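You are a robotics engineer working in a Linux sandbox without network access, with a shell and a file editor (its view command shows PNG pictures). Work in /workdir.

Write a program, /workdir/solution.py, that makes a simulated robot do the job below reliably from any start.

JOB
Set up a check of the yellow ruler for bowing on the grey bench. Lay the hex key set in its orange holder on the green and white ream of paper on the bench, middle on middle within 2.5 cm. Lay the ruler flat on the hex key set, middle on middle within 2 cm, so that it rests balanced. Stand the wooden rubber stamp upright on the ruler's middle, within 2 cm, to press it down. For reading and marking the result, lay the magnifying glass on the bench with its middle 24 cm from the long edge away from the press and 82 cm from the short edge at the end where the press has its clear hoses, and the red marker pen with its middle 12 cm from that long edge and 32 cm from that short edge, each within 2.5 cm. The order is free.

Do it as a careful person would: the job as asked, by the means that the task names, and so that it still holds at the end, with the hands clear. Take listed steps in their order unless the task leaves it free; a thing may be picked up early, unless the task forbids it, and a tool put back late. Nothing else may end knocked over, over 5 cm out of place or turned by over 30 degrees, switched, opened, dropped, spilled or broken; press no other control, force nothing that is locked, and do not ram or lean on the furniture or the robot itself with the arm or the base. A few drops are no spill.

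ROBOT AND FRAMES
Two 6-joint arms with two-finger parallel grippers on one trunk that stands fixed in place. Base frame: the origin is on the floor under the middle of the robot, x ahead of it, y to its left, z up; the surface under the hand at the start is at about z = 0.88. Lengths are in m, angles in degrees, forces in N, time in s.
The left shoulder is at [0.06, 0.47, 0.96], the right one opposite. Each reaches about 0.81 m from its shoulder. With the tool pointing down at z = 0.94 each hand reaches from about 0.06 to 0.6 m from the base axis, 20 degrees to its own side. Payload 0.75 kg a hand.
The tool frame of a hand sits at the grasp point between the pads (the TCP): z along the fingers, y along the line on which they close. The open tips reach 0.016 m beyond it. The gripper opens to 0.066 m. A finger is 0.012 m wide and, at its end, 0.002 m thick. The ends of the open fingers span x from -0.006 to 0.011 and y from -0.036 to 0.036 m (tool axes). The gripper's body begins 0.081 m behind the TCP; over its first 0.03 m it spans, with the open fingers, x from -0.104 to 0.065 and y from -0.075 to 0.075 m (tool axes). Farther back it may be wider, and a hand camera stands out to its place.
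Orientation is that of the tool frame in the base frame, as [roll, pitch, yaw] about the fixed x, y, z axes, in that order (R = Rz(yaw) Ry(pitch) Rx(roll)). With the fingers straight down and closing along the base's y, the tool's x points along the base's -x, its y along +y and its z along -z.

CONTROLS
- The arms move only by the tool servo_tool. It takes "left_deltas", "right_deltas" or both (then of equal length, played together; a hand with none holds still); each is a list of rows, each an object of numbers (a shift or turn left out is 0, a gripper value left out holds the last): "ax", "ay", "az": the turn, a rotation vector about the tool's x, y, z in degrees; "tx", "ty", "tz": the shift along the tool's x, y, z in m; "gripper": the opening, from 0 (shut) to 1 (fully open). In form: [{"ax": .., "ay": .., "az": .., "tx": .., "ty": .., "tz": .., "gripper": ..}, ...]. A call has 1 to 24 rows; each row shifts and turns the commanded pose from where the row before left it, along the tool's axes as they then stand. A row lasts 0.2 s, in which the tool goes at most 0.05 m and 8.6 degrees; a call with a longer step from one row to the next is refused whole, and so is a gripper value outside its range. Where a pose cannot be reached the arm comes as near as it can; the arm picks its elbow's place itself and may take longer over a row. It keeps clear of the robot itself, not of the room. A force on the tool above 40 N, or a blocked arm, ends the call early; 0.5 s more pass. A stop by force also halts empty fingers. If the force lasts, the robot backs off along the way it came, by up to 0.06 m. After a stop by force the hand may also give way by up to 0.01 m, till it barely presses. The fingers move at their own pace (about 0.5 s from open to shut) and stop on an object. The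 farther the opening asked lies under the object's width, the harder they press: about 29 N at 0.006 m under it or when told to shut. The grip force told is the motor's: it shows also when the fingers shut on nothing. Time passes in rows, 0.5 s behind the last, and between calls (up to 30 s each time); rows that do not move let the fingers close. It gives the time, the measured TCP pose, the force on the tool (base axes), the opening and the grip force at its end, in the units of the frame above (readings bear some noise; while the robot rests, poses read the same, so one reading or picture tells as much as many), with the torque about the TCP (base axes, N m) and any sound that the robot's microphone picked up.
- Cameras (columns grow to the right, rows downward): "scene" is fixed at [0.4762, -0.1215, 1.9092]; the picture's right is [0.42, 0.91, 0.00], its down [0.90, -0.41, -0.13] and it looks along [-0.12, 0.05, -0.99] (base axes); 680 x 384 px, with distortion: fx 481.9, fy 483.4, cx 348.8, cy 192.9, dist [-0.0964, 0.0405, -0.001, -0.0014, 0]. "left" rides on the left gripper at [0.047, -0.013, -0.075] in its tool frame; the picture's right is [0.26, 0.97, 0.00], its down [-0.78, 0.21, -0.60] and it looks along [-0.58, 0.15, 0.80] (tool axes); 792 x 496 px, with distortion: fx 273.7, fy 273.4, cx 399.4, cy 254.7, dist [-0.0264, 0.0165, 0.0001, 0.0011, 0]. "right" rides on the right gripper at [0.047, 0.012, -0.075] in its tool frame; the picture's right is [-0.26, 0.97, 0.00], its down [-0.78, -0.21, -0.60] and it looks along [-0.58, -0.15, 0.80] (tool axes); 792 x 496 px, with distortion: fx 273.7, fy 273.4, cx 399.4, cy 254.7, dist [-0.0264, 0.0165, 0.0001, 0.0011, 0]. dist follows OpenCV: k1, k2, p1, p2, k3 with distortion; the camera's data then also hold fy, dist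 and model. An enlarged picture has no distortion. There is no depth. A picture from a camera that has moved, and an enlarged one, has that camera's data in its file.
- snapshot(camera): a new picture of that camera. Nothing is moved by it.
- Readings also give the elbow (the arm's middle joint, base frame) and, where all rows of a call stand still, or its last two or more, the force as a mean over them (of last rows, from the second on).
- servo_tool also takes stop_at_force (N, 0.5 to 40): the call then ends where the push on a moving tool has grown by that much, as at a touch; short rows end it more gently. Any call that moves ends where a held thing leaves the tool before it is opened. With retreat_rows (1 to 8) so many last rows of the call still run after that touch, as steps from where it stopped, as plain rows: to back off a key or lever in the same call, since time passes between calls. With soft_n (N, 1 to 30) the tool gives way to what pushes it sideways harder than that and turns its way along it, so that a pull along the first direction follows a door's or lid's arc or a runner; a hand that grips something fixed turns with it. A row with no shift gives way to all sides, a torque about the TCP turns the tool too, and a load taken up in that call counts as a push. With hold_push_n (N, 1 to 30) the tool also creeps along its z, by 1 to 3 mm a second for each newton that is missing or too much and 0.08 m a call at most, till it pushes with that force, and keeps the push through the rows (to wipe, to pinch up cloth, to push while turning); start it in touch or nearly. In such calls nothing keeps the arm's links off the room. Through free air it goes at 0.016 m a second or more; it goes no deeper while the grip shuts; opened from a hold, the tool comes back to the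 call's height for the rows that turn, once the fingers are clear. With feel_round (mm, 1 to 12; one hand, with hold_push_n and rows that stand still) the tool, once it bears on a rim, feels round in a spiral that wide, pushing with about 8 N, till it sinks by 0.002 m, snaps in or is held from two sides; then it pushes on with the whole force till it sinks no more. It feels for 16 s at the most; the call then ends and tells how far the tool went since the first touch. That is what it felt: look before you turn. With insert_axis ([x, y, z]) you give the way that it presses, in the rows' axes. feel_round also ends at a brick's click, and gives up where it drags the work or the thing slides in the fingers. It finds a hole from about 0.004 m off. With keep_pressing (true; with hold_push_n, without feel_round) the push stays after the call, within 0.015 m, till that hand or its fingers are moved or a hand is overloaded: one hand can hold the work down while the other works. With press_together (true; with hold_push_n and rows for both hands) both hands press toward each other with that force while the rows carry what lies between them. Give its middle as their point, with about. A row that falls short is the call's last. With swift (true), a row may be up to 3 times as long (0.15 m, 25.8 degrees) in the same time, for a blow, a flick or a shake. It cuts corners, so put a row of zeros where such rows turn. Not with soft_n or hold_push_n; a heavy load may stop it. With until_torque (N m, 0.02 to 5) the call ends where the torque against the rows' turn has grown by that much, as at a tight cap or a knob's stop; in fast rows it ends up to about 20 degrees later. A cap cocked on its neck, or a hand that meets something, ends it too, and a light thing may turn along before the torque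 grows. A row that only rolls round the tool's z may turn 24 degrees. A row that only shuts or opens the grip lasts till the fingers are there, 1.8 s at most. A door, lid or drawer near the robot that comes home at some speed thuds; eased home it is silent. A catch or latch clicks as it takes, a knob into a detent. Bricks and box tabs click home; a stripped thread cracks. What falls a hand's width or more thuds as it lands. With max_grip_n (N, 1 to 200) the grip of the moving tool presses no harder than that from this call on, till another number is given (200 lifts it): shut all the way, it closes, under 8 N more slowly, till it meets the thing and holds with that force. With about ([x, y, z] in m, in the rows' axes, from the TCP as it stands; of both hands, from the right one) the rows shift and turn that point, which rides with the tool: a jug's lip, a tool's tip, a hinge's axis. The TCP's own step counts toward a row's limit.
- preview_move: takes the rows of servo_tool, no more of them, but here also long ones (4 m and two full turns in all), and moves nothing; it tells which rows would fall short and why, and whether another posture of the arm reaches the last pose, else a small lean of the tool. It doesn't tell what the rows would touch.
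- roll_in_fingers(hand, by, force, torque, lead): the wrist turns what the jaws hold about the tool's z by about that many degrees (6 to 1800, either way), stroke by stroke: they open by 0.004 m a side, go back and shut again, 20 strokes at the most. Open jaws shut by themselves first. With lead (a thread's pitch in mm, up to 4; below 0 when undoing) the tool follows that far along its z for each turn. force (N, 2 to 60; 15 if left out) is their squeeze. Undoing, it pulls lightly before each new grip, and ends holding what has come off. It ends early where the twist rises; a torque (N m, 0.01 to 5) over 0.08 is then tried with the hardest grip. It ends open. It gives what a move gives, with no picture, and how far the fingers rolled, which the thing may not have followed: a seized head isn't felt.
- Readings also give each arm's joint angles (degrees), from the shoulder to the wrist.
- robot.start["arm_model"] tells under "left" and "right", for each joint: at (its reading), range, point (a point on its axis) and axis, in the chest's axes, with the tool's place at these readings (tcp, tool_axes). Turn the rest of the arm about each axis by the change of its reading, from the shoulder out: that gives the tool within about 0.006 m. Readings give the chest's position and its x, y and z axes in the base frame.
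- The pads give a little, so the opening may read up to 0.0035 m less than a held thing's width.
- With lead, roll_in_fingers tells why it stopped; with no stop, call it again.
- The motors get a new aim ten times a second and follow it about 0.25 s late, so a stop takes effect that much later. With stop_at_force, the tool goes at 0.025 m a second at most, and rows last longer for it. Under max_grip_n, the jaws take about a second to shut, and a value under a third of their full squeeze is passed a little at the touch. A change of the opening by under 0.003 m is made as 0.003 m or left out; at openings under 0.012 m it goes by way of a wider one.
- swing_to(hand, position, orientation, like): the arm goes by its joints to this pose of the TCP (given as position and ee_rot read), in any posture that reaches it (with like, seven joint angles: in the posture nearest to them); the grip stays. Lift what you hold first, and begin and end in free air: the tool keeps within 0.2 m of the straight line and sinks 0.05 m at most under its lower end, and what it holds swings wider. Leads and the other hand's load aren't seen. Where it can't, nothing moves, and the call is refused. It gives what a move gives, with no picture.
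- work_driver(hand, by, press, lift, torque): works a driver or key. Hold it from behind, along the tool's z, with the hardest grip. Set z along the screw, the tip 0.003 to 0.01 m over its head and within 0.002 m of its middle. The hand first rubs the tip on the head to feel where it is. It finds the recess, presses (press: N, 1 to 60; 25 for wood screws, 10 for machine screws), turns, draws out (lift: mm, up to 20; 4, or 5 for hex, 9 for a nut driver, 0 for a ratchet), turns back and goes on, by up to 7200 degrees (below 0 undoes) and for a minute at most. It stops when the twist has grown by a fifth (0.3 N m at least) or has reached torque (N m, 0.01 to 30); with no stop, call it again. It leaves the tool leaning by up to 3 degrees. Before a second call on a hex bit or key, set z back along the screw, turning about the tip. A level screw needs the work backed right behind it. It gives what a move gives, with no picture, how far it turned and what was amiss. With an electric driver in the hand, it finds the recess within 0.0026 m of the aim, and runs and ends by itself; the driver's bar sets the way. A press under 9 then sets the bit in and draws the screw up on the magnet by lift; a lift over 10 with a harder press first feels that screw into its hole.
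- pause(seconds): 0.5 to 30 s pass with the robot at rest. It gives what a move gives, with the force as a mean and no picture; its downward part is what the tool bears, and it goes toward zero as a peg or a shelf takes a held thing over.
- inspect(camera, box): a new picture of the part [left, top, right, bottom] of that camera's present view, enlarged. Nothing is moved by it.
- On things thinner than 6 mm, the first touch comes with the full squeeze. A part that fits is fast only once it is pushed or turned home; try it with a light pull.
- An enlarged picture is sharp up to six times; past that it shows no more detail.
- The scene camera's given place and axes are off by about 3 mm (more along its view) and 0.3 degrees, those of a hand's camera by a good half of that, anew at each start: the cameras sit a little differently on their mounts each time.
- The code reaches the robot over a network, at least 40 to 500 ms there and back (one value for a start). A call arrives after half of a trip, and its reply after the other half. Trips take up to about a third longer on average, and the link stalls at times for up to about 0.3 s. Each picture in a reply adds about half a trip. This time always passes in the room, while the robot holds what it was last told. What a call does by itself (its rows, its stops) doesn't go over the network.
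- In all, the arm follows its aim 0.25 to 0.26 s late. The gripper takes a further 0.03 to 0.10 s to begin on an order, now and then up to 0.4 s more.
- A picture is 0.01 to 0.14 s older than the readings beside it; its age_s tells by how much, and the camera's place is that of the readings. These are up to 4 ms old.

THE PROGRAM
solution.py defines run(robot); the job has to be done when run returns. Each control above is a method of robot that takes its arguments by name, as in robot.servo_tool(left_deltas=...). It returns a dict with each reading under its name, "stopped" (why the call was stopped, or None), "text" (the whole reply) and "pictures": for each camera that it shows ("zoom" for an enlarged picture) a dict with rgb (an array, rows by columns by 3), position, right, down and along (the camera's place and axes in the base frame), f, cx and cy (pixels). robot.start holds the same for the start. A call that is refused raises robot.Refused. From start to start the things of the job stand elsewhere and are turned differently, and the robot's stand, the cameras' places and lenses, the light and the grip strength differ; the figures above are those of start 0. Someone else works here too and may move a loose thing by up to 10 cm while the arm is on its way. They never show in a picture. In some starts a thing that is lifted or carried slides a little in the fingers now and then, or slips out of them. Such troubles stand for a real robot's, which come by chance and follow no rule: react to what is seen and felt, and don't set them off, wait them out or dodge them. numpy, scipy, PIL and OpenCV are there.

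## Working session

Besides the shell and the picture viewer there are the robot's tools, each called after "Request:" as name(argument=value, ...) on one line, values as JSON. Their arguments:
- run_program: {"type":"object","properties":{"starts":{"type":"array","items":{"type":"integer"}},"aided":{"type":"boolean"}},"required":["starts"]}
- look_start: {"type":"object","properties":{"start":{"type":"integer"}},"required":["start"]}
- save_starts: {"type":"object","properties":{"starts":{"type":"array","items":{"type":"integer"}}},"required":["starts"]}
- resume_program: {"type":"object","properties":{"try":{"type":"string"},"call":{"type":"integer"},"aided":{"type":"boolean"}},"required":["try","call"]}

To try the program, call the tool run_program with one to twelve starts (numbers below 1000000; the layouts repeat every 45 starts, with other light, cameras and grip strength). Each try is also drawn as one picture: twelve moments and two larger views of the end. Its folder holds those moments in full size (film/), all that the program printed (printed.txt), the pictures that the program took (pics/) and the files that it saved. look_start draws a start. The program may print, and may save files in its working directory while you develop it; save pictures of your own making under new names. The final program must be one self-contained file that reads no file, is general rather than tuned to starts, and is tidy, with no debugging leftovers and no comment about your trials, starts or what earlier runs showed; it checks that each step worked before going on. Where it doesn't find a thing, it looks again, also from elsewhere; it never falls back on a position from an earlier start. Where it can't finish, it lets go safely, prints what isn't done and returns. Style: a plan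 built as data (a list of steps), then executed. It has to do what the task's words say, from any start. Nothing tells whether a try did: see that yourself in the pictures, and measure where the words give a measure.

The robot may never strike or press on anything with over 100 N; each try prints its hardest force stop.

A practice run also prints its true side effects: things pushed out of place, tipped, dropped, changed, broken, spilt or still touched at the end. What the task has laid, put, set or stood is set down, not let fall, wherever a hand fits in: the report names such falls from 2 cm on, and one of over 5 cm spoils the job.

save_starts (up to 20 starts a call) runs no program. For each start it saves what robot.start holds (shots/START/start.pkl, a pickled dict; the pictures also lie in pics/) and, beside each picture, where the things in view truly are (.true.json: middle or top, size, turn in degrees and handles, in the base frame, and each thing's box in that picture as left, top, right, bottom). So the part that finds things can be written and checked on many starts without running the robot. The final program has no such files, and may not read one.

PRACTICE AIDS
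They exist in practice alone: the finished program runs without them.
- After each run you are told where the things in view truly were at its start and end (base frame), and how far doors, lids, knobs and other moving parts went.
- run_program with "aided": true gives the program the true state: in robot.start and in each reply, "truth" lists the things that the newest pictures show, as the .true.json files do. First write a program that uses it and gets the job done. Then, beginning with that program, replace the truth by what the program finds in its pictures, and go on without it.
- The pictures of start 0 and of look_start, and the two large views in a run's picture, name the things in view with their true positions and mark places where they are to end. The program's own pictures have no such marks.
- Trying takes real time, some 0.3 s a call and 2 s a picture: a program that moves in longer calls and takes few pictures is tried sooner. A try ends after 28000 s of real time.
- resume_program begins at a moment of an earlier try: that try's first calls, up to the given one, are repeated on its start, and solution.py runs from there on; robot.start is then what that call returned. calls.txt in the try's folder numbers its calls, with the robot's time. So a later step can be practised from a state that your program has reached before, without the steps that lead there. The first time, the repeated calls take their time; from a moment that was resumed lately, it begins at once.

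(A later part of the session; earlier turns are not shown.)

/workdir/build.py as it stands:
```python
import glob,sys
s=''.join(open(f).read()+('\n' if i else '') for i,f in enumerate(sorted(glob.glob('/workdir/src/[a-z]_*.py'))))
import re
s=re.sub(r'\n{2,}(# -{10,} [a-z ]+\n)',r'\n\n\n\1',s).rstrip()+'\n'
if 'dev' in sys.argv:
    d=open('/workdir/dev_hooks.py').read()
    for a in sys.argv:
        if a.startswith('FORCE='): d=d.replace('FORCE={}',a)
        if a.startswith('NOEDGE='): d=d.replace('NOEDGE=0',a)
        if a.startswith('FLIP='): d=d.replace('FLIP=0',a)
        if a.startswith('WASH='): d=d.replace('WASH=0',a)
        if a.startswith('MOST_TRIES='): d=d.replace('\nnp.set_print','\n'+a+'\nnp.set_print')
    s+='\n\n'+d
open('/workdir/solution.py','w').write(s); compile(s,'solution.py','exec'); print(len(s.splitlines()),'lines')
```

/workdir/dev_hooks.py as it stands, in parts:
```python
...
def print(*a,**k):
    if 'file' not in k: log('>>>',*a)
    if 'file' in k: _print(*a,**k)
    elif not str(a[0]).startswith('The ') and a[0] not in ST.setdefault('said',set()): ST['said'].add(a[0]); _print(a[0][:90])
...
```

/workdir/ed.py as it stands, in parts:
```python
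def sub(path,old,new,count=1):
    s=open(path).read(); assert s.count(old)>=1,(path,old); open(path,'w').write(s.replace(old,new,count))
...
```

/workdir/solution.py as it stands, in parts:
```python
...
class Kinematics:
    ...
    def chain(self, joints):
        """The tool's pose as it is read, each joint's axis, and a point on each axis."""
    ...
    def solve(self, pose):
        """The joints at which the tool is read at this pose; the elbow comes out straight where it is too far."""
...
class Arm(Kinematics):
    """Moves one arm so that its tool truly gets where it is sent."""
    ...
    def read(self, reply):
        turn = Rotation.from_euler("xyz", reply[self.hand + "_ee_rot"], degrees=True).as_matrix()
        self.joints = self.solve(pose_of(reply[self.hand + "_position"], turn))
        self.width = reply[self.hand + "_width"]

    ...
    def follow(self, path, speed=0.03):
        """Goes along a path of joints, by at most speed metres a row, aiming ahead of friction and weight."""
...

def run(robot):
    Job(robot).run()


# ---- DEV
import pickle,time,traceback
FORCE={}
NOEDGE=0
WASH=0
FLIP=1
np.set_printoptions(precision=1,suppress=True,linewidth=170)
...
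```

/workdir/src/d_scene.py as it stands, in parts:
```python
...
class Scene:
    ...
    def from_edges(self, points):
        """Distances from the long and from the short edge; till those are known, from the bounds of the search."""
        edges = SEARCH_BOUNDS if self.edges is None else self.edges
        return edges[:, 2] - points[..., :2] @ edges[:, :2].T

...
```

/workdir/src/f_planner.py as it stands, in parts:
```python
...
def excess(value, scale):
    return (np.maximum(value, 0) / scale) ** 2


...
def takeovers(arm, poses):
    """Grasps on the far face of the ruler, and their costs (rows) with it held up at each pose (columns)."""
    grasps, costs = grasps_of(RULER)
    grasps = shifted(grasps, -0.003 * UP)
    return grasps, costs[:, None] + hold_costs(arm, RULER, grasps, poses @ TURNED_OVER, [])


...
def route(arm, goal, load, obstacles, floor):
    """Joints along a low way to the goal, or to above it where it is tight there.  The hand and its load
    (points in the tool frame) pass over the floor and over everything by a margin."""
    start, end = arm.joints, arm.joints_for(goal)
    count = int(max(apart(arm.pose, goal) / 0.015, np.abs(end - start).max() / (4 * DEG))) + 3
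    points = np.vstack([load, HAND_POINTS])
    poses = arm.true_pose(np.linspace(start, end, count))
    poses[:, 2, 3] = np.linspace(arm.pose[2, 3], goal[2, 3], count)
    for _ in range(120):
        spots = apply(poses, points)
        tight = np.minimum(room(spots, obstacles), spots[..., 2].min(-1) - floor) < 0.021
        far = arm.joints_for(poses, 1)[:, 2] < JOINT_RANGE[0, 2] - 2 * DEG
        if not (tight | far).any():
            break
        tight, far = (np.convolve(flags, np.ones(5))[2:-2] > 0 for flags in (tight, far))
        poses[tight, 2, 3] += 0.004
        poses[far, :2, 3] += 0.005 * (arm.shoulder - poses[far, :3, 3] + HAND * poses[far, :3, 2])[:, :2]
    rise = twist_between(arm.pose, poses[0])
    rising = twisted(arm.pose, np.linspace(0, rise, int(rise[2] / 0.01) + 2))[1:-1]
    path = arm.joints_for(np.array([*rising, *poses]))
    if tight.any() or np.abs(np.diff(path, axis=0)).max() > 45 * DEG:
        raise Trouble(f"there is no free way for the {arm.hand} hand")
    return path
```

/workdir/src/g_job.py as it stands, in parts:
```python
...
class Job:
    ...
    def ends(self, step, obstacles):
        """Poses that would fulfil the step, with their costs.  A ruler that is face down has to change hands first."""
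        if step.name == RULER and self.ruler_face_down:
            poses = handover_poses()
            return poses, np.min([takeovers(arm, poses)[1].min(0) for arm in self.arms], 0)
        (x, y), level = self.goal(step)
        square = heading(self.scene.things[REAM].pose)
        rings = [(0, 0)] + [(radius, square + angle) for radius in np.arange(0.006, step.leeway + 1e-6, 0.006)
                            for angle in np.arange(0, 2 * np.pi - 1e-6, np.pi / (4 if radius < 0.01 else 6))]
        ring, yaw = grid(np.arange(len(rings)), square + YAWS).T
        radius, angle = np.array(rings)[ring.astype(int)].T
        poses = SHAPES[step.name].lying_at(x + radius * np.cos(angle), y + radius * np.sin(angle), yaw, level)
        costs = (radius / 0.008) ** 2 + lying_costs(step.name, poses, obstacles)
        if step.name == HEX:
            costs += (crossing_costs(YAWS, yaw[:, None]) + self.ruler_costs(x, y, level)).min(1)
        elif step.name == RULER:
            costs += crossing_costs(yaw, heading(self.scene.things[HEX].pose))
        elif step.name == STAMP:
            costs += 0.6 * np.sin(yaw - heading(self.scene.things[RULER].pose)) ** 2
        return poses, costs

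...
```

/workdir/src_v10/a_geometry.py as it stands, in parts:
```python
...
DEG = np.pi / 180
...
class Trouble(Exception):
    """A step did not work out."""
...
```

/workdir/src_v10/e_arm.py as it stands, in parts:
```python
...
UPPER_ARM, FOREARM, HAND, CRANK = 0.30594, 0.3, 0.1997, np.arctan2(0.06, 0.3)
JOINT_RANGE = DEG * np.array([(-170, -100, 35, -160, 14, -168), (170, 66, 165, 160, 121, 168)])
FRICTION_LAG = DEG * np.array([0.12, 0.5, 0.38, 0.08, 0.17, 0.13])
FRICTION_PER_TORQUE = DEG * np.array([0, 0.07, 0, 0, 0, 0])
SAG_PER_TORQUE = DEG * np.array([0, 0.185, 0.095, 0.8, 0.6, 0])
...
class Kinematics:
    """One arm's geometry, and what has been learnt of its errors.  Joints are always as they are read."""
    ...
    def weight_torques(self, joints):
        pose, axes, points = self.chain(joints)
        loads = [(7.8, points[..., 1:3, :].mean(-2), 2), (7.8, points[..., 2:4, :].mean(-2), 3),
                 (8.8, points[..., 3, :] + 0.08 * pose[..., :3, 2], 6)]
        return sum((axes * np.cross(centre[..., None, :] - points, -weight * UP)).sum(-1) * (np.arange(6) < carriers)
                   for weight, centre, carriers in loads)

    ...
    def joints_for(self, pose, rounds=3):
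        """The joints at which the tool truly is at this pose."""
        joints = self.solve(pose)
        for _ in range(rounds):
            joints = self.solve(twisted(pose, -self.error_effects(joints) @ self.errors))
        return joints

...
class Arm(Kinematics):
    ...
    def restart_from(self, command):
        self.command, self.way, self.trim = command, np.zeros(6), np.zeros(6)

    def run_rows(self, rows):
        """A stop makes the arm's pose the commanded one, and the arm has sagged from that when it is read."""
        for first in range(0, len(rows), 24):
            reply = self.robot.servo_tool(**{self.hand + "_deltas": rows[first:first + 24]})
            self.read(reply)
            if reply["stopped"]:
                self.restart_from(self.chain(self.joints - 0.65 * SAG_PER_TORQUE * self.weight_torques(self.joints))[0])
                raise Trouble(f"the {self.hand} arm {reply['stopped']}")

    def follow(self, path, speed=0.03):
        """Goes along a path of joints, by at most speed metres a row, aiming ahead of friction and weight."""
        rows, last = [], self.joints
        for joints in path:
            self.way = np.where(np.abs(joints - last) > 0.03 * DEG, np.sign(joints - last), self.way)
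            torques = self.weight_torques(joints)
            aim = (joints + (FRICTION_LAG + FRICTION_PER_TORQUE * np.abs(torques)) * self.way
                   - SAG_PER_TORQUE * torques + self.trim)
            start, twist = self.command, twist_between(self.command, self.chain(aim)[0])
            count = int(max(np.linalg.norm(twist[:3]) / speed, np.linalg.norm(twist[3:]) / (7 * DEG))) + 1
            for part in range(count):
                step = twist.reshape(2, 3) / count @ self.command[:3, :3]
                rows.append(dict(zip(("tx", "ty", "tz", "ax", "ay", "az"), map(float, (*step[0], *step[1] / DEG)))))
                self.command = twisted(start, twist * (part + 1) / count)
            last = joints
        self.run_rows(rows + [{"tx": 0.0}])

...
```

```bash
cd /workdir && cat lib.py | head -30; python3 -c "
import pickle,numpy as np
np.set_printoptions(precision=0,suppress=True,linewidth=170)
L=pickle.load(open('runs/049_start324/lag.pkl','rb'))
for l in L:
    if l['call'] in (252,255,263,301):
        print(l['call'],'before',np.degrees(l['before']),'after',np.degrees(l['after']),'cmd',np.degrees(l['cmd']))
        print(np.degrees(l['path'])[::2]); print(np.degrees(l['path'])[-1])
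"; sed -n 195,226p runs/049_start324/dev.txt | cut -c1-200
```

```text
import glob
for _f in sorted(glob.glob('/workdir/'+__import__('os').environ.get('SRC','src')+'/[a-z]_*.py')): exec(compile(open(_f).read(),_f,'exec'))
np.set_printoptions(precision=3,suppress=True,linewidth=170)
def draw(view,things,reach=4,scale=1):
    im=cv2.resize(view.image[:,:,::-1].astype('u1'),None,fx=scale,fy=scale,interpolation=cv2.INTER_CUBIC)
    for b in view.blockers:
        for s in b.shape.solids:
            a,e,_=s.outline(apply(inverse(b.pose),view.eye[None])[0])
            for p,q in zip(apply(b.pose,a),apply(b.pose,e)):
                px,ok=view.project(p+np.linspace(0,1,30)[:,None]*(q-p))
                for u in px[ok]: cv2.circle(im,tuple(((u+.5)*scale-.5).round().astype(int)),0,(255,255,0),-1)
    for t in things:
        pts,off,_=match_outline(view,t,[o for o in things if o is not t],reach)
        for u,o in zip(view.project(pts)[0],off):
            cv2.circle(im,tuple(((u+.5)*scale-.5).round().astype(int)),1,(0,0,255) if not np.isfinite(o) else (255,0,0) if abs(o)<2 else (255,0,255),-1)
    return im
def true_things(truth):
    out={}
    for t in truth:
        if t['name'] in SHAPES: out[t['name']]=Thing(SHAPES[t['name']],SHAPES[t['name']].lying_at(t['centre'][0],t['centre'][1],(t['yaw']-180)*DEG))
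    return out
def tcp_of(r,h): return pose_of(r[h+'_position'],Rotation.from_euler('xyz',r[h+'_ee_rot'],degrees=True).as_matrix())
import pickle as _pk
def load_view(run,n):
    d=_pk.load(open(glob.glob(f'/workdir/runs/{run}/v{n:03d}_*.pkl')[0],'rb'))
    v=View.__new__(View); v.image=cv2.imdecode(d['png'],1).astype(np.float32); v.focal,v.centre,v.lens,v.pose,v.grey=(d[k] for k in('focal','centre','lens','pose','grey'))
    v.size=np.array(v.image.shape[1::-1]); v.blockers=[Thing(Shape((0,0,0),[Solid(c) for c in cs]),p) for cs,p in d['blockers']]
    return v,{k:Thing(SHAPES[k],p) for k,p in d['things']},d['edges']
def load_pic(path):
    import json
252 before [ 26.  47.  52.  17. 110.  28.] after [39. 23. 68. 13. 81. 13.] cmd [ 59.  -5.  97.  14.  29. -11.]
[[ 26.  47.  51.  17. 111.  28.]
 [ 26.  46.  49.  18. 114.  29.]
 [ 26.  46.  46.  18. 118.  30.]
 [ 26.  46.  42.  18. 121.  31.]
 [ 26.  46.  37.  19. 125.  32.]
 [ 27.  45.  34.  19. 125.  31.]
 [ 30.  42.  34.  19. 121.  28.]
 [ 33.  38.  37.  18. 114.  24.]
 [ 36.  33.  41.  17. 107.  20.]
 [ 39.  29.  46.  16.  99.  16.]
 [ 42.  24.  52.  15.  90.  13.]
 [ 45.  19.  59.  14.  81.   9.]
 [ 48.  14.  66.  14.  71.   5.]
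 [ 51.   9.  74.  13.  60.   1.]
 [ 55.   4.  83.  13.  48.  -4.]
 [ 58.  -1.  92.  13.  36.  -8.]]
[ 59.  -3.  97.  14.  29. -11.]
255 before [39. 23. 68. 13. 81. 13.] after [  7.  13.  85.   3. 123.  16.] cmd [ 18.   2.  96.  17.  76. -10.]
[[ 39.  23.  67.  13.  82.  13.]
 [ 37.  22.  68.  14.  82.  11.]
 [ 34.  19.  73.  14.  81.   8.]
 [ 31.  16.  79.  15.  78.   4.]
 [ 28.  13.  84.  15.  77.   1.]
 [ 25.  10.  88.  16.  77.  -3.]
 [ 22.   7.  92.  17.  76.  -6.]
 [ 19.   4.  96.  17.  76. -10.]]
[ 19.   4.  96.  17.  76. -10.]
263 before [  7.  13.  85.   3. 123.  16.] after [29.  7. 94. 13. 73. 12.] cmd [ 59.  -5.  98.  14.  28. -12.]
[[  7.  13.  85.   3. 123.  16.]
 [ 10.  12.  83.   4. 120.  14.]
 [ 14.  10.  81.   5. 116.  12.]
 [ 18.   9.  80.   5. 112.  11.]
 [ 21.   8.  79.   6. 107.   9.]
 [ 25.   7.  78.   7. 102.   7.]
 [ 29.   6.  78.   8.  96.   5.]
 [ 32.   5.  79.   8.  90.   4.]
 [ 36.   4.  80.   9.  83.   2.]
 [ 39.   3.  81.   9.  76.   0.]
 [ 43.   2.  83.  10.  69.  -1.]
 [ 47.   0.  86.  10.  60.  -3.]
 [ 50.  -1.  90.  11.  51.  -5.]
 [ 54.  -2.  93.  12.  42.  -8.]
 [ 57.  -3.  97.  13.  33. -10.]]
[ 59.  -4.  98.  14.  28. -11.]
301 before [-23.   7. 121.  17.  83.  21.] after [ 59.  -3.  95.  14.  31. -10.] cmd [ 59.  -5.  95.  14.  31. -10.]
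[[-23.   6. 120.  17.  85.  22.]
 [-23.   3. 119.  17.  88.  23.]
 [-23.   2. 117.  17.  92.  24.]
 [-23.  -0. 115.  17.  96.  24.]
 [-23.  -2. 112.  17.  99.  25.]
 [-21.  -2. 109.  17. 101.  25.]
 [-16.  -3. 106.  16.  99.  23.]
 [-12.  -3. 102.  16.  98.  22.]
 [ -7.  -3.  99.  15.  97.  20.]
 [ -2.  -3.  95.  15.  95.  19.]
 [  3.  -2.  93.  15.  92.  17.]
 [  7.  -2.  90.  14.  90.  15.]
 [ 12.  -2.  87.  14.  87.  13.]
 [ 17.  -1.  86.  13.  83.  11.]
 [ 21.  -1.  84.  13.  80.   9.]
 [ 26.  -1.  83.  13.  76.   7.]
 [ 31.  -1.  84.  12.  70.   5.]
 [ 36.  -1.  84.  12.  65.   3.]
 [ 40.  -1.  85.  12.  59.   0.]
 [ 45.  -2.  87.  12.  53.  -2.]
 [ 50.  -2.  90.  12.  46.  -5.]
 [ 54.  -3.  92.  13.  39.  -7.]
 [ 59.  -3.  95.  13.  31. -10.]]
[ 59.  -3.  95.  13.  31. -10.]
[216 t342]     settled in 1 [-0.1  0.2 -0.4 -0.1 -0.   0. ] trim [0. 0. 0. 0. 0. 0.]
[216 t342]     face v47 back False share 0.9999999999999999
[216 t342] >>> Trouble: the ruler lies the other way up.
[218 t351]   travelled right off [ 0.2  0.2 -0.8 -0.3  0.1 -0.2] q [ 74. -30. 107.   4. 106.   5.]
[226 t352] survey v48  rea:0.520,-0.015,0.880,-0 rul:0.460,-0.222,0.880,-0 rub:0.349,-0.379,0.880,-0 mar:0.385,0.146,0.880,40 mag:0.507,-0.356,0.880,70 hex:0.518,-0.016,0.932,-30
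[226 t352]    miss {'hex': 3, 'mar': 5, 'rul': 214, 'mag': 1}
[226 t352] MOVE ruler right cost 2.2 lean -30 up -0 roll 0 s -10 to [ 300.    0. 1150.] yaw -52
[226 t352] >>> The right hand carries the ruler.
[227 t359]     grip 56.0 -> 56.3 f 0.0 moved [ 0.3  0.8 -0.4  0.2 -0.2  0. ]
[229 t366]   travelled right off [-2.1 -0.3 76.2  0.2 -0.   0.3] q [ 25.  45.  38.  19. 126.  32.]
[230 t366]     check v49 {'rea': 0.99, 'rul': 1.0, 'mar': 0.98, 'mag': 1.0, 'hex': 0.8}
[231 t366]   look v50 reach 26 share 0.98 moved [-0.9 -2.2 -0.3  0.1 -0.3 -0.1] sd [1.  1.  0.6 0.3 0.2 0.1] grey [149. 157. 152.]
[231 t366]     shares {'rul': 0.97, 'rub': 0.98, 'mag': 0.48} target moved [-0.3  0.1 -0. ]
[232 t370]   travelled right off [-0.  -0.3  8.6  0.1  0.2  0.1] q [ 25.  47.  49.  18. 114.  29.]
[233 t370]     check v51 {'rea': 0.98, 'rul': 1.0, 'mar': 0.98, 'mag': 1.0, 'hex': 0.8}
[234 t370]   look v52 reach 22 share 0.97 moved [ 0.  -0.6 -0.9 -0.   0.1 -0.1] sd [1.1 0.7 0.9 0.3 0.3 0.1] grey [158. 166. 161.]
[234 t370]     shares {'rul': 1.0, 'rub': 0.93, 'mag': 0.46} target moved [0. 0. 0.]
[235 t373]       line [0.2 0.9 0. ] off [-0.3 -1.2 -1.5  0.   0.3 -0.2]
[237 t376]     settled in 3 [-0.7  0.8  0.6  0.2 -0.3  0.1] trim [ 0.2 -1.5  3.3 -0.5 -4.3 -0.9]
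[238 t377]       line [ 0.3 -0.4 -8.6] off [ 0.2  0.3  1.5  0.2 -0.4  0.1]
[239 t378]       line [  0.1  -0.6 -10.1] off [ 0.2  0.1  1.2  0.1 -0.4  0.1]
[240 t378]   look v53 reach 20 share 0.97 moved [ 0.1 -0.1  0.1  0.1  0.   0. ] sd [1.1 0.7 0.8 0.3 0.3 0.1] grey [148. 155. 151.]
[240 t378]     shares {'rul': 1.0, 'rub': 0.83, 'mag': 0.53} target moved [0. 0. 0.]
[241 t380]       line [-0.2 -0.1  0. ] off [-0.2 -0.5  0.1 -0.1 -0.   0.1]
[241 t380]     settled in 1 [-0.2 -0.5  0.1 -0.1 -0.   0.1] trim [ 0.2 -1.5  3.3 -0.5 -4.3 -0.9]
[241 t380]     face v54 back False share 0.9999999999999999
[242 t382]       line [ 0.2  0.5 -2.3] off [-0.1 -0.2 -0.8  0.  -0.2  0. ]
[243 t383]       line [0.1 0.2 0. ] off [-0.6 -0.7  0.2 -0.  -0.   0.1]
[243 t383]     settled in 1 [-0.6 -0.7  0.2 -0.  -0.   0.1] trim [ 0.2 -1.5  3.3 -0.5 -4.3 -0.9]
[248 t390]     touch z [7.4 5.8 2.4 1.9 0.8 0.7] xy [ 0.3 -0.1]
[250 t393]     grip 0.0 -> 32.6 f 30.1 moved [-0.5  1.5 -0.1  0.1 -0.   0. ]
[252 t399]   travelled right off [ 129.4 -102.7 -126.6  -29.7   43.6  -29.8] q [39. 23. 68. 13. 81. 13.]
```

```bash
cd /workdir && cat > mk_replay.py <<'E'
import pickle,numpy as np,glob
L=pickle.load(open('runs/049_start324/lag.pkl','rb'))
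i=[k for k,l in enumerate(L) if l['call']==252][0]
src=''.join(open(f).read() for f in sorted(glob.glob('src/[a-e]_*.py')))
src+=f'''
def run(robot):
    class Spy:
        start=robot.start
        def servo_tool(s,**k):
            o=robot.servo_tool(**k); print(len(k['right_deltas']),'rows ->',[x for x in o.keys()],repr(o['stopped'])); print(o['text']); return o
    a=Arm(Spy(),'right'); a.command=a.chain(np.array({L[i-1]['cmd'].tolist()}))[0]
    a.follow(np.array({L[i]['path'].tolist()}),0.02)
    print(np.degrees(a.joints),np.degrees(a.solve(a.command)))
'''
open('solution.py','w').write(src)
E
python3 mk_replay.py
```

```text
(no output)
```

Request:
resume_program(try="049_start324", call=250)

```text
start 324: the program ran to its end; ended at 399 s after 2 calls; force stops 0; side effects: ruler tipped; ruler is still touched; ruler doesn't lie flat; picture: runs/050_start324/film.png
truly, at the start (base frame, m): hex key set middle [0.48, 0.141, 0.894], turned 180.0 degrees; ream of paper middle [0.52, -0.01, 0.906], turned 180.0 degrees; ruler middle [0.461, -0.218, 0.881], turned 180.0 degrees; rubber stamp middle [0.351, -0.376, 0.919], turned 180.0 degrees; magnifying glass middle [0.427, -0.458, 0.889], turned 180.0 degrees; layout bench top [0.62, -0.33, 0.88], turned 180.0 degrees; marker pen middle [0.442, 0.204, 0.889], turned 180.0 degrees; finished work tray middle [0.665, -0.495, 0.895], turned -90.0 degrees; gold flower proof card middle [0.665, -0.495, 0.884], its own corners [[0.56, -0.347, 0.884], [0.56, -0.644, 0.884], [0.77, -0.644, 0.884], [0.77, -0.347, 0.884]], 100% lying open; blank blue card middle [0.67, 0.195, 0.88], its own corners [[0.57, 0.347, 0.88], [0.56, 0.05, 0.88], [0.77, 0.043, 0.88], [0.78, 0.339, 0.88]], 100%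 lying open
truly, at the end (base frame, m): hex key set middle [0.518, -0.013, 0.946], turned 150.0 degrees; ream of paper middle [0.52, -0.01, 0.906], turned 180.0 degrees; ruler middle [0.44, -0.104, 1.006], turned -162.0 degrees; rubber stamp middle [0.351, -0.376, 0.919], turned 180.0 degrees; magnifying glass middle [0.508, -0.353, 0.889], turned -110.0 degrees; layout bench top [0.62, -0.33, 0.88], turned 180.0 degrees; marker pen middle [0.384, 0.15, 0.89], turned -140.0 degrees; blank blue card middle [0.67, 0.195, 0.88], its own corners [[0.57, 0.347, 0.88], [0.56, 0.05, 0.88], [0.77, 0.043, 0.88], [0.78, 0.339, 0.88]], 100% lying open; index card middle [0.84, -0.15, 0.881], turned -90.0 degrees
'left_elbow', 'right_position', 'right_ee_rot', 'right_force', 'right_torque', 'right_width', 'right_grasp_force', 'right_joint angles', 'right_elbow', 'right hand out of reach, approached as far as the arm can', "right joints allow a turn about the tool's z of", 'chest position', 'chest axes', 'pictures'] None
t: 396.0
left_position: [0.1003, 0.2799, 1.1177]
left_ee_rot: [179.9, -0.4, 110.0]
left_force: [0.3, 0.0, 0.2]
left_torque: [-0.01, -0.03, -0.01]
left_width: 0.048
left_grasp_force: 0.0
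left_joint angles: [78.1, -29.6, 0.0, 106.7, -0.1, 103.4, 8.1]
left_elbow: [0.0403, 0.564, 1.25]
right_position: [0.4503, -0.2241, 0.9917]
right_ee_rot: [177.4, -34.2, -178.6]
right_force: [-26.8, -12.2, -8.7]
right_torque: [0.06, -0.36, -0.11]
right_width: 0.0326
right_grasp_force: 29.9
right_joint angles: [25.5, 46.4, 0.0, 37.2, 19.5, 125.6, 32.1]
right_elbow: [0.2931, -0.3591, 1.1241]
right hand out of reach, approached as far as the arm can: row 11 (row 11: joint 5 at its end (1 is at the shoulder); short by 0.007 m and 0.0 degrees)
right joints allow a turn about the tool's z of: [140.0, -200.0]
chest position: [-0.0, 0.0002, 0.9602]
chest axes: [[1.0, 0.0, 0.0], [0.0, 1.0, 0.0], [0.0, 0.0, 1.0]]
11 rows -> ['stopped', 'text', 't', 'left_position', 'left_ee_rot', 'left_force', 'left_torque', 'left_width', 'left_grasp_force', 'left_joint angles', 'left_elbow', 'right_position', 'right_ee_rot', 'right_force', 'right_torque', 'right_width', 'right_grasp_force', 'right_joint angles', 'right_elbow', "right joints allow a turn about the tool's z of", 'chest position', 'chest axes', 'pictures'] None
t: 399.2
left_position: [0.1003, 0.2799, 1.1177]
left_ee_rot: [179.9, -0.4, 110.0]
left_force: [0.4, 0.7, -0.5]
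left_torque: [0.0, 0.01, 0.0]
left_width: 0.048
left_grasp_force: 0.0
left_joint angles: [78.1, -29.6, 0.0, 106.7, -0.1, 103.4, 8.1]
left_elbow: [0.0403, 0.564, 1.25]
right_position: [0.4242, -0.1202, 1.013]
right_ee_rot: [165.2, 4.6, -155.8]
right_force: [16.9, 11.8, 3.7]
right_torque: [-0.11, 0.24, 0.04]
right_width: 0.0326
right_grasp_force: 30.1
right_joint angles: [38.6, 23.8, 0.0, 67.2, 13.4, 81.2, 12.7]
right_elbow: [0.1971, -0.36, 1.2101]
right joints allow a turn about the tool's z of: [160.0, -180.0]
chest position: [-0.0, 0.0002, 0.9602]
chest axes: [[1.0, 0.0, 0.0], [0.0, 1.0, 0.0], [0.0, 0.0, 1.0]]
[38.67232882 23.63213093 67.38701935 13.34353742 81.02311561 12.70400782] [ 59.20126137  -4.8711145   97.06535054  14.25092974  28.76961505
 -11.1595315 ]
```

```bash
cd /workdir && python3 -c "
import pickle,numpy as np,glob
np.set_printoptions(precision=0,suppress=True,linewidth=170)
s=pickle.load(open(sorted(glob.glob('shots/*/start.pkl'))[0],'rb'))
for j in s['arm_model']['right']['joints'] if isinstance(s['arm_model']['right'],dict) and 'joints' in s['arm_model']['right'] else [s['arm_model']['right']]: print(j)
n=0;runs=0;mx=[]
for f in sorted(glob.glob('runs/0[34]*/lag.pkl')):
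    L=pickle.load(open(f,'rb')); runs+=1
    bad=[l for l in L if 'cmd' in l and np.abs(l['cmd']-l['after']).max()>np.radians(5)]
    hi=np.degrees(np.max([l['path'].max(0) for l in L],0)); lo=np.degrees(np.min([l['path'].min(0) for l in L],0)); mx.append((lo,hi))
    if bad: print(f,[(l['call'],np.degrees(l['cmd']-l['after']).round().tolist(),np.degrees(l['path'][:,4].max()).round()) for l in bad[:2]],len(bad))
print(runs); mx=np.array(mx)
for q in (0,5,25,50): print(q,np.percentile(mx[:,0],q,0),np.percentile(mx[:,1],100-q,0))
" 2>&1 | cut -c1-260 | tail -50
```

```text
{'at': [50.24, 7.39, 0.0, 80.91, -0.07, 92.42, 50.16], 'range': [[-175.0, 175.0], [-104.0, 70.0], [0.0, 0.0], [2.0, 178.0], [-175.0, 175.0], [-105.0, 126.0], [-175.0, 175.0]], 'point': [[0.06, -0.47, -0.048], [0.06, -0.47, 0.0], [0.06, -0.47, 0.0], [0.1224, -0
runs/035_start212/lag.pkl [(562, [-2.0, 3.0, -5.0, 0.0, 2.0, 1.0], np.float64(127.0))] 1
runs/035_start230/lag.pkl [(401, [6.0, 6.0, -10.0, -0.0, 4.0, -1.0], np.float64(129.0)), (476, [7.0, 7.0, -12.0, -1.0, 5.0, -2.0], np.float64(130.0))] 2
runs/040_start236/lag.pkl [(380, [56.0, -49.0, 34.0, -3.0, -14.0, 21.0], np.float64(136.0))] 1
runs/041_start247/lag.pkl [(137, [3.0, 3.0, -6.0, -0.0, 2.0, -1.0], np.float64(128.0)), (184, [3.0, 3.0, -6.0, -0.0, 2.0, -1.0], np.float64(128.0))] 14
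runs/041_start248/lag.pkl [(116, [3.0, 4.0, -8.0, -0.0, 4.0, -1.0], np.float64(129.0)), (485, [3.0, 4.0, -8.0, -0.0, 3.0, -1.0], np.float64(128.0))] 6
runs/049_start319/lag.pkl [(286, [0.0, 3.0, -8.0, 0.0, 4.0, 1.0], np.float64(81.0)), (287, [0.0, 2.0, -5.0, 0.0, 3.0, 1.0], np.float64(81.0))] 7
runs/049_start321/lag.pkl [(210, [-52.0, -42.0, 41.0, 10.0, -18.0, -8.0], np.float64(127.0))] 1
runs/049_start324/lag.pkl [(252, [20.0, -28.0, 29.0, 1.0, -52.0, -24.0], np.float64(127.0)), (255, [12.0, -11.0, 11.0, 14.0, -47.0, -26.0], np.float64(83.0))] 7
104
0 [ -85.  -50.   11.  -76.   13. -167.] [ 83.  64. 163.  85. 136. 177.]
5 [ -82.  -32.   31.  -69.   20. -149.] [ 82.  52. 148.  66. 127. 153.]
25 [ -79.  -31.   35.  -55.   25. -107.] [ 80.  46. 139.  51. 120. 117.]
50 [-78. -31.  44. -44.  28. -84.] [ 79.  42. 134.  40. 114. 101.]
```

```bash
cd /workdir && python3 -c "
from lib import *
import pickle
np.set_printoptions(precision=1,suppress=True,linewidth=170)
K=Kinematics(1)
for run,c0,c1 in (('041_start247',133,142),('035_start230',399,406),('040_start236',378,390),('049_start321',208,216),('041_start248',114,120)):
    print(run)
    for l in pickle.load(open(f'runs/{run}/lag.pkl','rb')):
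        if c0<=l['call']<=c1:
            K=Kinematics(1 if l['hand']=='left' else -1)
            print(' ',l['call'],len(l['path']),'cmd-after',np.degrees(l['cmd']-l['after']),'mm',1e3*(K.chain(l['cmd'])[0]-K.chain(l['after'])[0])[:3,3],'J5 path',np.degrees(l['path'][-4:,4]),'max',np.degrees(l['path'][:,4].max()).round(1))
"; grep -n "^\[38[0-3] " runs/040_start236/dev.txt | cut -c1-200;  grep -n "^\[21[01] " runs/049_start321/dev.txt | cut -c1-200
```

```text
041_start247
  133 21 cmd-after [-0.2 -0.3 -0.9  0.1  0.1  0.3] mm [ 1.2 -0.5  6.6] J5 path [110.1 111.6 113.3 115.2] max 115.2
  135 20 cmd-after [-0.2 -1.4  0.2  0.1  0.1  0.2] mm [-4.9 -1.8  4.8] J5 path [116.1 116.7 117.3 118. ] max 118.0
  137 23 cmd-after [ 3.4  3.1 -6.3 -0.3  2.4 -1.1] mm [-17.   19.9   4.8] J5 path [124.3 125.3 126.5 127.8] max 127.8
  139 17 cmd-after [ 1.4  1.1 -1.4  0.2 -0.3 -2.6] mm [-3.7  8.9  3.1] J5 path [104.4 104.  103.8 103.8] max 125.7
035_start230
  399 19 cmd-after [-0.3 -1.3 -0.1  0.   0.3 -0.3] mm [-4.7 -2.4  6.1] J5 path [117.5 118.  118.6 119.3] max 119.3
  401 23 cmd-after [  5.6   5.7 -10.3  -0.5   4.2  -1.5] mm [-24.2  33.9   4.5] J5 path [125.9 127.  128.1 129.4] max 129.4
  403 17 cmd-after [ 2.8  1.9 -2.  -0.1 -0.6 -4.1] mm [-5.  14.   3.9] J5 path [105.8 105.4 105.2 105.2] max 125.5
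040_start236
  378 4 cmd-after [-0.  -2.6 -1.8 -0.1  2.  -0.1] mm [ 0.6 -0.1 29.5] J5 path [123.6 124.7 125.8 127. ] max 127.0
  380 33 cmd-after [ 56.3 -48.6  34.5  -3.3 -14.   20.8] mm [-291.7   38.3   72.7] J5 path [102.6 103.1 103.7 104.3] max 136.0
  383 20 cmd-after [-0.1 -0.3 -0.6 -0.3  0.1 -0.6] mm [-1.2 -1.2  4.8] J5 path [106.8 108.  109.5 111. ] max 111.0
  385 19 cmd-after [ 0.1 -1.5  0.2 -0.1  0.3  0.2] mm [-5.9  1.7  5.4] J5 path [113.1 113.7 114.4 115.1] max 115.1
  387 23 cmd-after [-0.3  0.1 -1.6  0.   0.7 -0.1] mm [-1.9 -1.2  6.8] J5 path [119.8 120.6 121.6 122.6] max 122.6
  389 18 cmd-after [-0.5 -1.   0.2  0.2  0.1 -0.3] mm [-1.4  3.   2.2] J5 path [101.6 101.4 101.3 101.4] max 122.1
049_start321
  208 2 cmd-after [-0.1 -2.8 -0.7 -0.2  0.4 -0.3] mm [ 2.8 -2.3 24.4] J5 path [112.9 113.8] max 113.8
  210 36 cmd-after [-52.2 -41.6  41.2   9.9 -18.   -8.5] mm [-256.7   -8.8   -0.4] J5 path [ 99.2 100.  100.9 101.9] max 127.4
041_start248
  114 19 cmd-after [-0.4 -1.5  0.2  0.1  0.2 -0.2] mm [-5.4 -2.9  5.9] J5 path [116.4 117.  117.7 118.4] max 118.4
  116 23 cmd-after [ 3.5  4.2 -8.4 -0.2  3.8 -0.9] mm [-16.7  20.4   6.2] J5 path [125.3 126.4 127.6 129. ] max 129.0
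  118 17 cmd-after [ 1.6  0.6 -1.4  0.1 -0.  -2.5] mm [-4.7  6.2  5. ] J5 path [104.7 104.4 104.2 104.2] max 125.5
351:[380 t578]   travelled right off [286.5 -38.5 -65.9 -15.6  23.1 -33.9] q [ 23.  18.  71.   4. 118.  -9.]
352:[383 t585]   travelled left off [ 1.7  1.4  0.7  0.  -0.2 -0.2] q [-48.  19.  58.  -4. 111. -22.]
202:[210 t265]   travelled left off [259.    9.3   6.7   7.4  18.9  39.3] q [-28.  11.  65.  -7. 120.   1.]
```

```bash
cd /workdir && rm -rf src_v11 && cp -r src src_v11 && cat > /tmp/e1.py <<'E'
exec(open('ed.py').read())
sub(A,'''JOINT_RANGE = DEG * np.array([(-170, -100, 35, -160, 14, -168), (170, 66, 165, 160, 121, 168)])
''','''# Moves are planned within the range; no aim goes past the limits.
JOINT_RANGE = DEG * np.array([(-170, -100, 35, -160, 14, -168), (170, 66, 165, 160, 121, 168)])
JOINT_LIMITS = DEG * np.array([(-174, -103, 3, -174, -104, -174), (174, 69, 177, 174, 125, 174)])
''')
sub(A,'''        """A stop makes the arm's pose the commanded one, and the arm has sagged from that when it is read."""
''','''        """A stop, or a row that falls short, ends the call.  The arm's pose is then the commanded one, and the arm
        has sagged from that when it is read."""
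''')
sub(A,'''            if reply["stopped"]:
                self.restart_from(self.chain(self.joints - 0.65 * SAG_PER_TORQUE * self.weight_torques(self.joints))[0])
                raise Trouble(f"the {self.hand} arm {reply['stopped']}")
''','''            if reply["stopped"] or "out of reach" in reply["text"]:
                self.restart_from(self.chain(self.joints - 0.65 * SAG_PER_TORQUE * self.weight_torques(self.joints))[0])
                raise Trouble(f"the {self.hand} arm {reply['stopped'] or 'fell short'}")
''')
sub(A,'''            aim = (joints + (FRICTION_LAG + FRICTION_PER_TORQUE * np.abs(torques)) * self.way
                   - SAG_PER_TORQUE * torques + self.trim)
''','''            aim = np.clip(joints + (FRICTION_LAG + FRICTION_PER_TORQUE * np.abs(torques)) * self.way
                          - SAG_PER_TORQUE * torques + self.trim, *JOINT_LIMITS)
''')
sub(P,'''        far = arm.joints_for(poses, 1)[:, 2] < JOINT_RANGE[0, 2] - 2 * DEG
''','''        joints = arm.joints_for(poses, 1)
        far = (joints[:, 2] < JOINT_RANGE[0, 2] - 2 * DEG) | (joints[:, 4] > JOINT_RANGE[1, 4] + 2 * DEG)
''')
sub(J,'''            return poses, np.min([takeovers(arm, poses)[1].min(0) for arm in self.arms], 0)
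''','''            near_edge = excess(0.15 - self.scene.from_edges(poses[:, :3, 3]).min(-1), 0.04)
            return poses, near_edge + np.min([takeovers(arm, poses)[1].min(0) for arm in self.arms], 0)
''')
E
python3 /tmp/e1.py; cat t_flip.py; grep -n "def from_edges" -A8 src/d_scene.py; grep -l "out of reach" runs/0[34]*/printed.txt runs/0[34]*/calls.txt | head
```

```text
from t_plan import *
def flip(J):
    o=''; T=J.scene.things; fp=finger_points(.05); st=[x for x in PLAN if x.name==RULER][0]
    for k in range(8):
        if J.is_done(st) and not J.ruler_face_down: return o
        try:
            m=J.next_move(); a=m.arm; o+=('SLIDE ' if m.slides else '')+desc(m)
            if m.slides: T[m.name]=Thing(SHAPES[m.name],m.end); continue
            if not J.load: a.joints=a.joints_for(T[m.name].pose@m.grasp); del T[m.name]
            pts=np.vstack([fp,apply(inverse(m.grasp),SHAPES[m.name].skin)])
            if is_handover(m.end):
                p=route(a,m.end@m.grasp,pts,J.scene.others(),OVER_LOOSE_THINGS); a.joints=p[-1]
                b=[x for x in J.arms if x is not a][0]; g,c=takeovers(b,m.end[None])
                gaps=np.abs(apply(g,TIP*UP[None])-apply(m.grasp,TIP*UP[None]))[:,0,0]; c=np.where(gaps>.038,c[:,0],np.inf); gr=g[c.argmin()]
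                R=m.end@TURNED_OVER; q=route(b,R@shifted(gr,.05*UP),fp,J.scene.others(),OVER_LOOSE_THINGS); b.joints=b.joints_for(R@gr)
                o+=f' HAND {(m.end[:3,3]*1e3).round()} x{m.end[:3,0].round(1)} q{(a.joints/DEG).round()} ok{in_range(p).all():d} -> {desc(Move(c.min(),b,RULER,gr,None))} q{(b.joints/DEG).round()} ok{in_range(q).all():d} | '
                J.load=Load(b,RULER,gr); J.ruler_face_down=False; a.joints=a.solve(a.rest_pose)
                aside=(b.pose[:3,3]+(0.4,b.shoulder[1],b.pose[2,3]))/2
                b.joints=route(b,pose_of(aside,b.pose[:3,:3]),np.vstack([fp,apply(inverse(gr),SHAPES[RULER].skin)]),J.scene.others(),BENCH_Z)[-1]
            else:
                p=route(a,shifted(m.end@m.grasp,.018*UP),pts,J.scene.others(),BENCH_Z); o+=f' z{m.end[2,3]:.2f} ok{in_range(p).all():d} | '
                T[m.name]=Thing(SHAPES[m.name],m.end); a.joints=a.solve(a.rest_pose); J.load=None
        except Trouble as e: return o+' !!! '+str(e)
    return o+' !!! loop'
np.set_printoptions(precision=1)
for s in eval(sys.argv[1]):
    J=setup(s); T=J.scene.things
    for st in (PLAN[0],PLAN[1],PLAN[4]):
        for k in range(4):
            if J.is_done(st): break
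            m=cheapest([J.direct_move(st,J.scene.others(st.name))]); 
            if m is NO_MOVE: break
            T[st.name]=Thing(SHAPES[st.name],m.end)
    J.ruler_face_down=True; t0=time.time(); print(s,flip(J),round(time.time()-t0),flush=True)
142:    def from_edges(self, points):
143-        """Distances from the long and from the short edge; till those are known, from the bounds of the search."""
144-        edges = SEARCH_BOUNDS if self.edges is None else self.edges
145-        return edges[:, 2] - points[..., :2] @ edges[:, :2].T
146-
147-    def bench_place(self, from_long, from_short):
148-        return np.linalg.solve(self.edges[:, :2], self.edges[:, 2] - (from_long, from_short))
149-
150-    def others(self, name=None):
```

```bash
cd /workdir && (timeout 560 python3 t_flip.py 'range(0,35,3)' | cut -c1-420 > /tmp/flip.txt &  timeout 560 python3 t_plan.py 'range(35)' | cut -c1-260 > /tmp/plan.txt; wait); cat /tmp/flip.txt; grep -c . /tmp/plan.txt; grep '!!!' /tmp/plan.txt; tail -3 /tmp/plan.txt
```

```text
0 rul/r c5.1 l-30 s-50 HAND [ 380.    0. 1150.] x[ 0. -0. -1.] q[ 41.  15.  60.  46.  65. -53.] ok1 -> rul/l c0.7 l-38 s-6 q[-43.  17.  64. -40.  64.  53.] ok1 | rul/l c1.4 l-38 s-6 z0.96 ok1 |  2
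3 rul/r c5.2 l-30 s-50 HAND [ 380.    0. 1150.] x[ 0. -0. -1.] q[ 41.  15.  61.  46.  64. -54.] ok1 -> rul/l c0.7 l-38 s-6 q[-43.  17.  64. -40.  64.  53.] ok1 | rul/l c8.0 l-38 s-6 z0.93 ok1 | rul/r c2.8 l38 s18 z0.96 ok1 |  2
6 rul/r c2.2 l-30 s5 HAND [ 380.    0. 1150.] x[ 0. -0.  1.] q[ 41.  13.  73.  50.  57. -63.] ok1 -> rul/l c2.4 l-38 s-39 q[-43.  16.  74. -43.  57.  60.] ok1 | rul/l c2.6 l-38 s-39 z0.96 ok1 |  0
9 rul/r c3.6 l-30 s-5 HAND [ 380.    0. 1150.] x[ 0. -0. -1.] q[ 41.  13.  72.  50.  58. -62.] ok1 -> rul/l c2.4 l-38 s39 q[-43.  16.  74. -43.  57.  60.] ok1 | rul/l c8.5 l-38 s39 z0.88 ok1 | rul/l c2.8 l38 s18 z0.96 ok1 |  1
12 rul/r c2.1 l-30 s5 HAND [ 380.    0. 1150.] x[ 0. -0.  1.] q[ 41.  13.  73.  50.  57. -63.] ok1 -> rul/l c2.4 l-38 s-39 q[-43.  16.  74. -43.  57.  60.] ok1 | rul/l c6.6 l-38 s-39 z0.88 ok1 | rul/r c0.9 l38 s3 z0.96 ok1 |  1
15 rul/r c4.3 l-30 s5 HAND [ 380.    0. 1150.] x[ 0. -0.  1.] q[ 41.  13.  73.  50.  57. -63.] ok1 -> rul/l c2.4 l-38 s-39 q[-43.  16.  74. -43.  57.  60.] ok1 | rul/l c6.6 l-38 s-39 z0.96 ok0 |  1
18 rul/r c3.3 l-30 s-35 HAND [ 380.    0. 1150.] x[ 0. -0. -1.] q[ 41.  14.  65.  47.  62. -56.] ok1 -> rul/l c0.9 l-38 s9 q[-43.  16.  68. -41.  62.  56.] ok1 | rul/l c2.9 l-38 s9 z0.96 ok1 |  0
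21 rul/r c2.2 l-30 s5 HAND [ 380.    0. 1150.] x[ 0. -0.  1.] q[ 41.  13.  73.  50.  57. -63.] ok1 -> rul/l c2.4 l-38 s-39 q[-43.  16.  74. -43.  57.  60.] ok1 | rul/l c4.1 l-38 s-39 z0.96 ok1 |  0
24 rul/r c11.1 l-30 s-80 HAND [ 380.    0. 1150.] x[ 0. -0. -1.] q[ 41.  18.  50.  44.  70. -47.] ok0 -> rul/l c0.7 l-38 s-6 q[-43.  17.  64. -40.  64.  53.] ok1 | rul/l c2.2 l-38 s-6 z0.96 ok1 |  1
27 rul/r c2.3 l-30 s5 HAND [ 380.    0. 1150.] x[ 0. -0.  1.] q[ 41.  13.  73.  50.  57. -63.] ok1 -> rul/l c2.4 l-38 s-39 q[-43.  16.  74. -43.  57.  60.] ok1 | rul/l c4.1 l-38 s-39 z0.96 ok1 |  0
30 rul/r c3.7 l-30 s-20 HAND [ 380.    0. 1150.] x[ 0. -0. -1.] q[ 41.  14.  69.  49.  60. -59.] ok1 -> rul/l c1.4 l-38 s24 q[-43.  16.  71. -42.  59.  58.] ok1 | rul/l c7.9 l-38 s24 z0.93 ok1 | rul/r c1.2 l30 s31 z0.96 ok1 |  1
33 SLIDE rul/r c9.2 l20 s0rul/r c3.7 l-30 s-5 HAND [ 380.    0. 1150.] x[ 0. -0. -1.] q[ 41.  13.  72.  50.  58. -62.] ok1 -> rul/l c2.4 l-38 s39 q[-43.  16.  74. -43.  57.  60.] ok1 | rul/l c6.0 l-38 s39 z0.96 ok1 |  2
35
32  7
33  SLIDE rul/r c9.2 l20 s0[  0. -30.] 6
34  7
```

```bash
cd /workdir && python3 build.py dev FLIP=1 && grep -n "^FLIP\|^FORCE\|^MOST_TRIES" solution.py
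```

```text
2109 lines
1356:MOST_TRIES, MOST_DEAD_ENDS, MOST_REAM_SHIFT = 32, 3, 0.03
1970:FORCE={}
1973:FLIP=1
```

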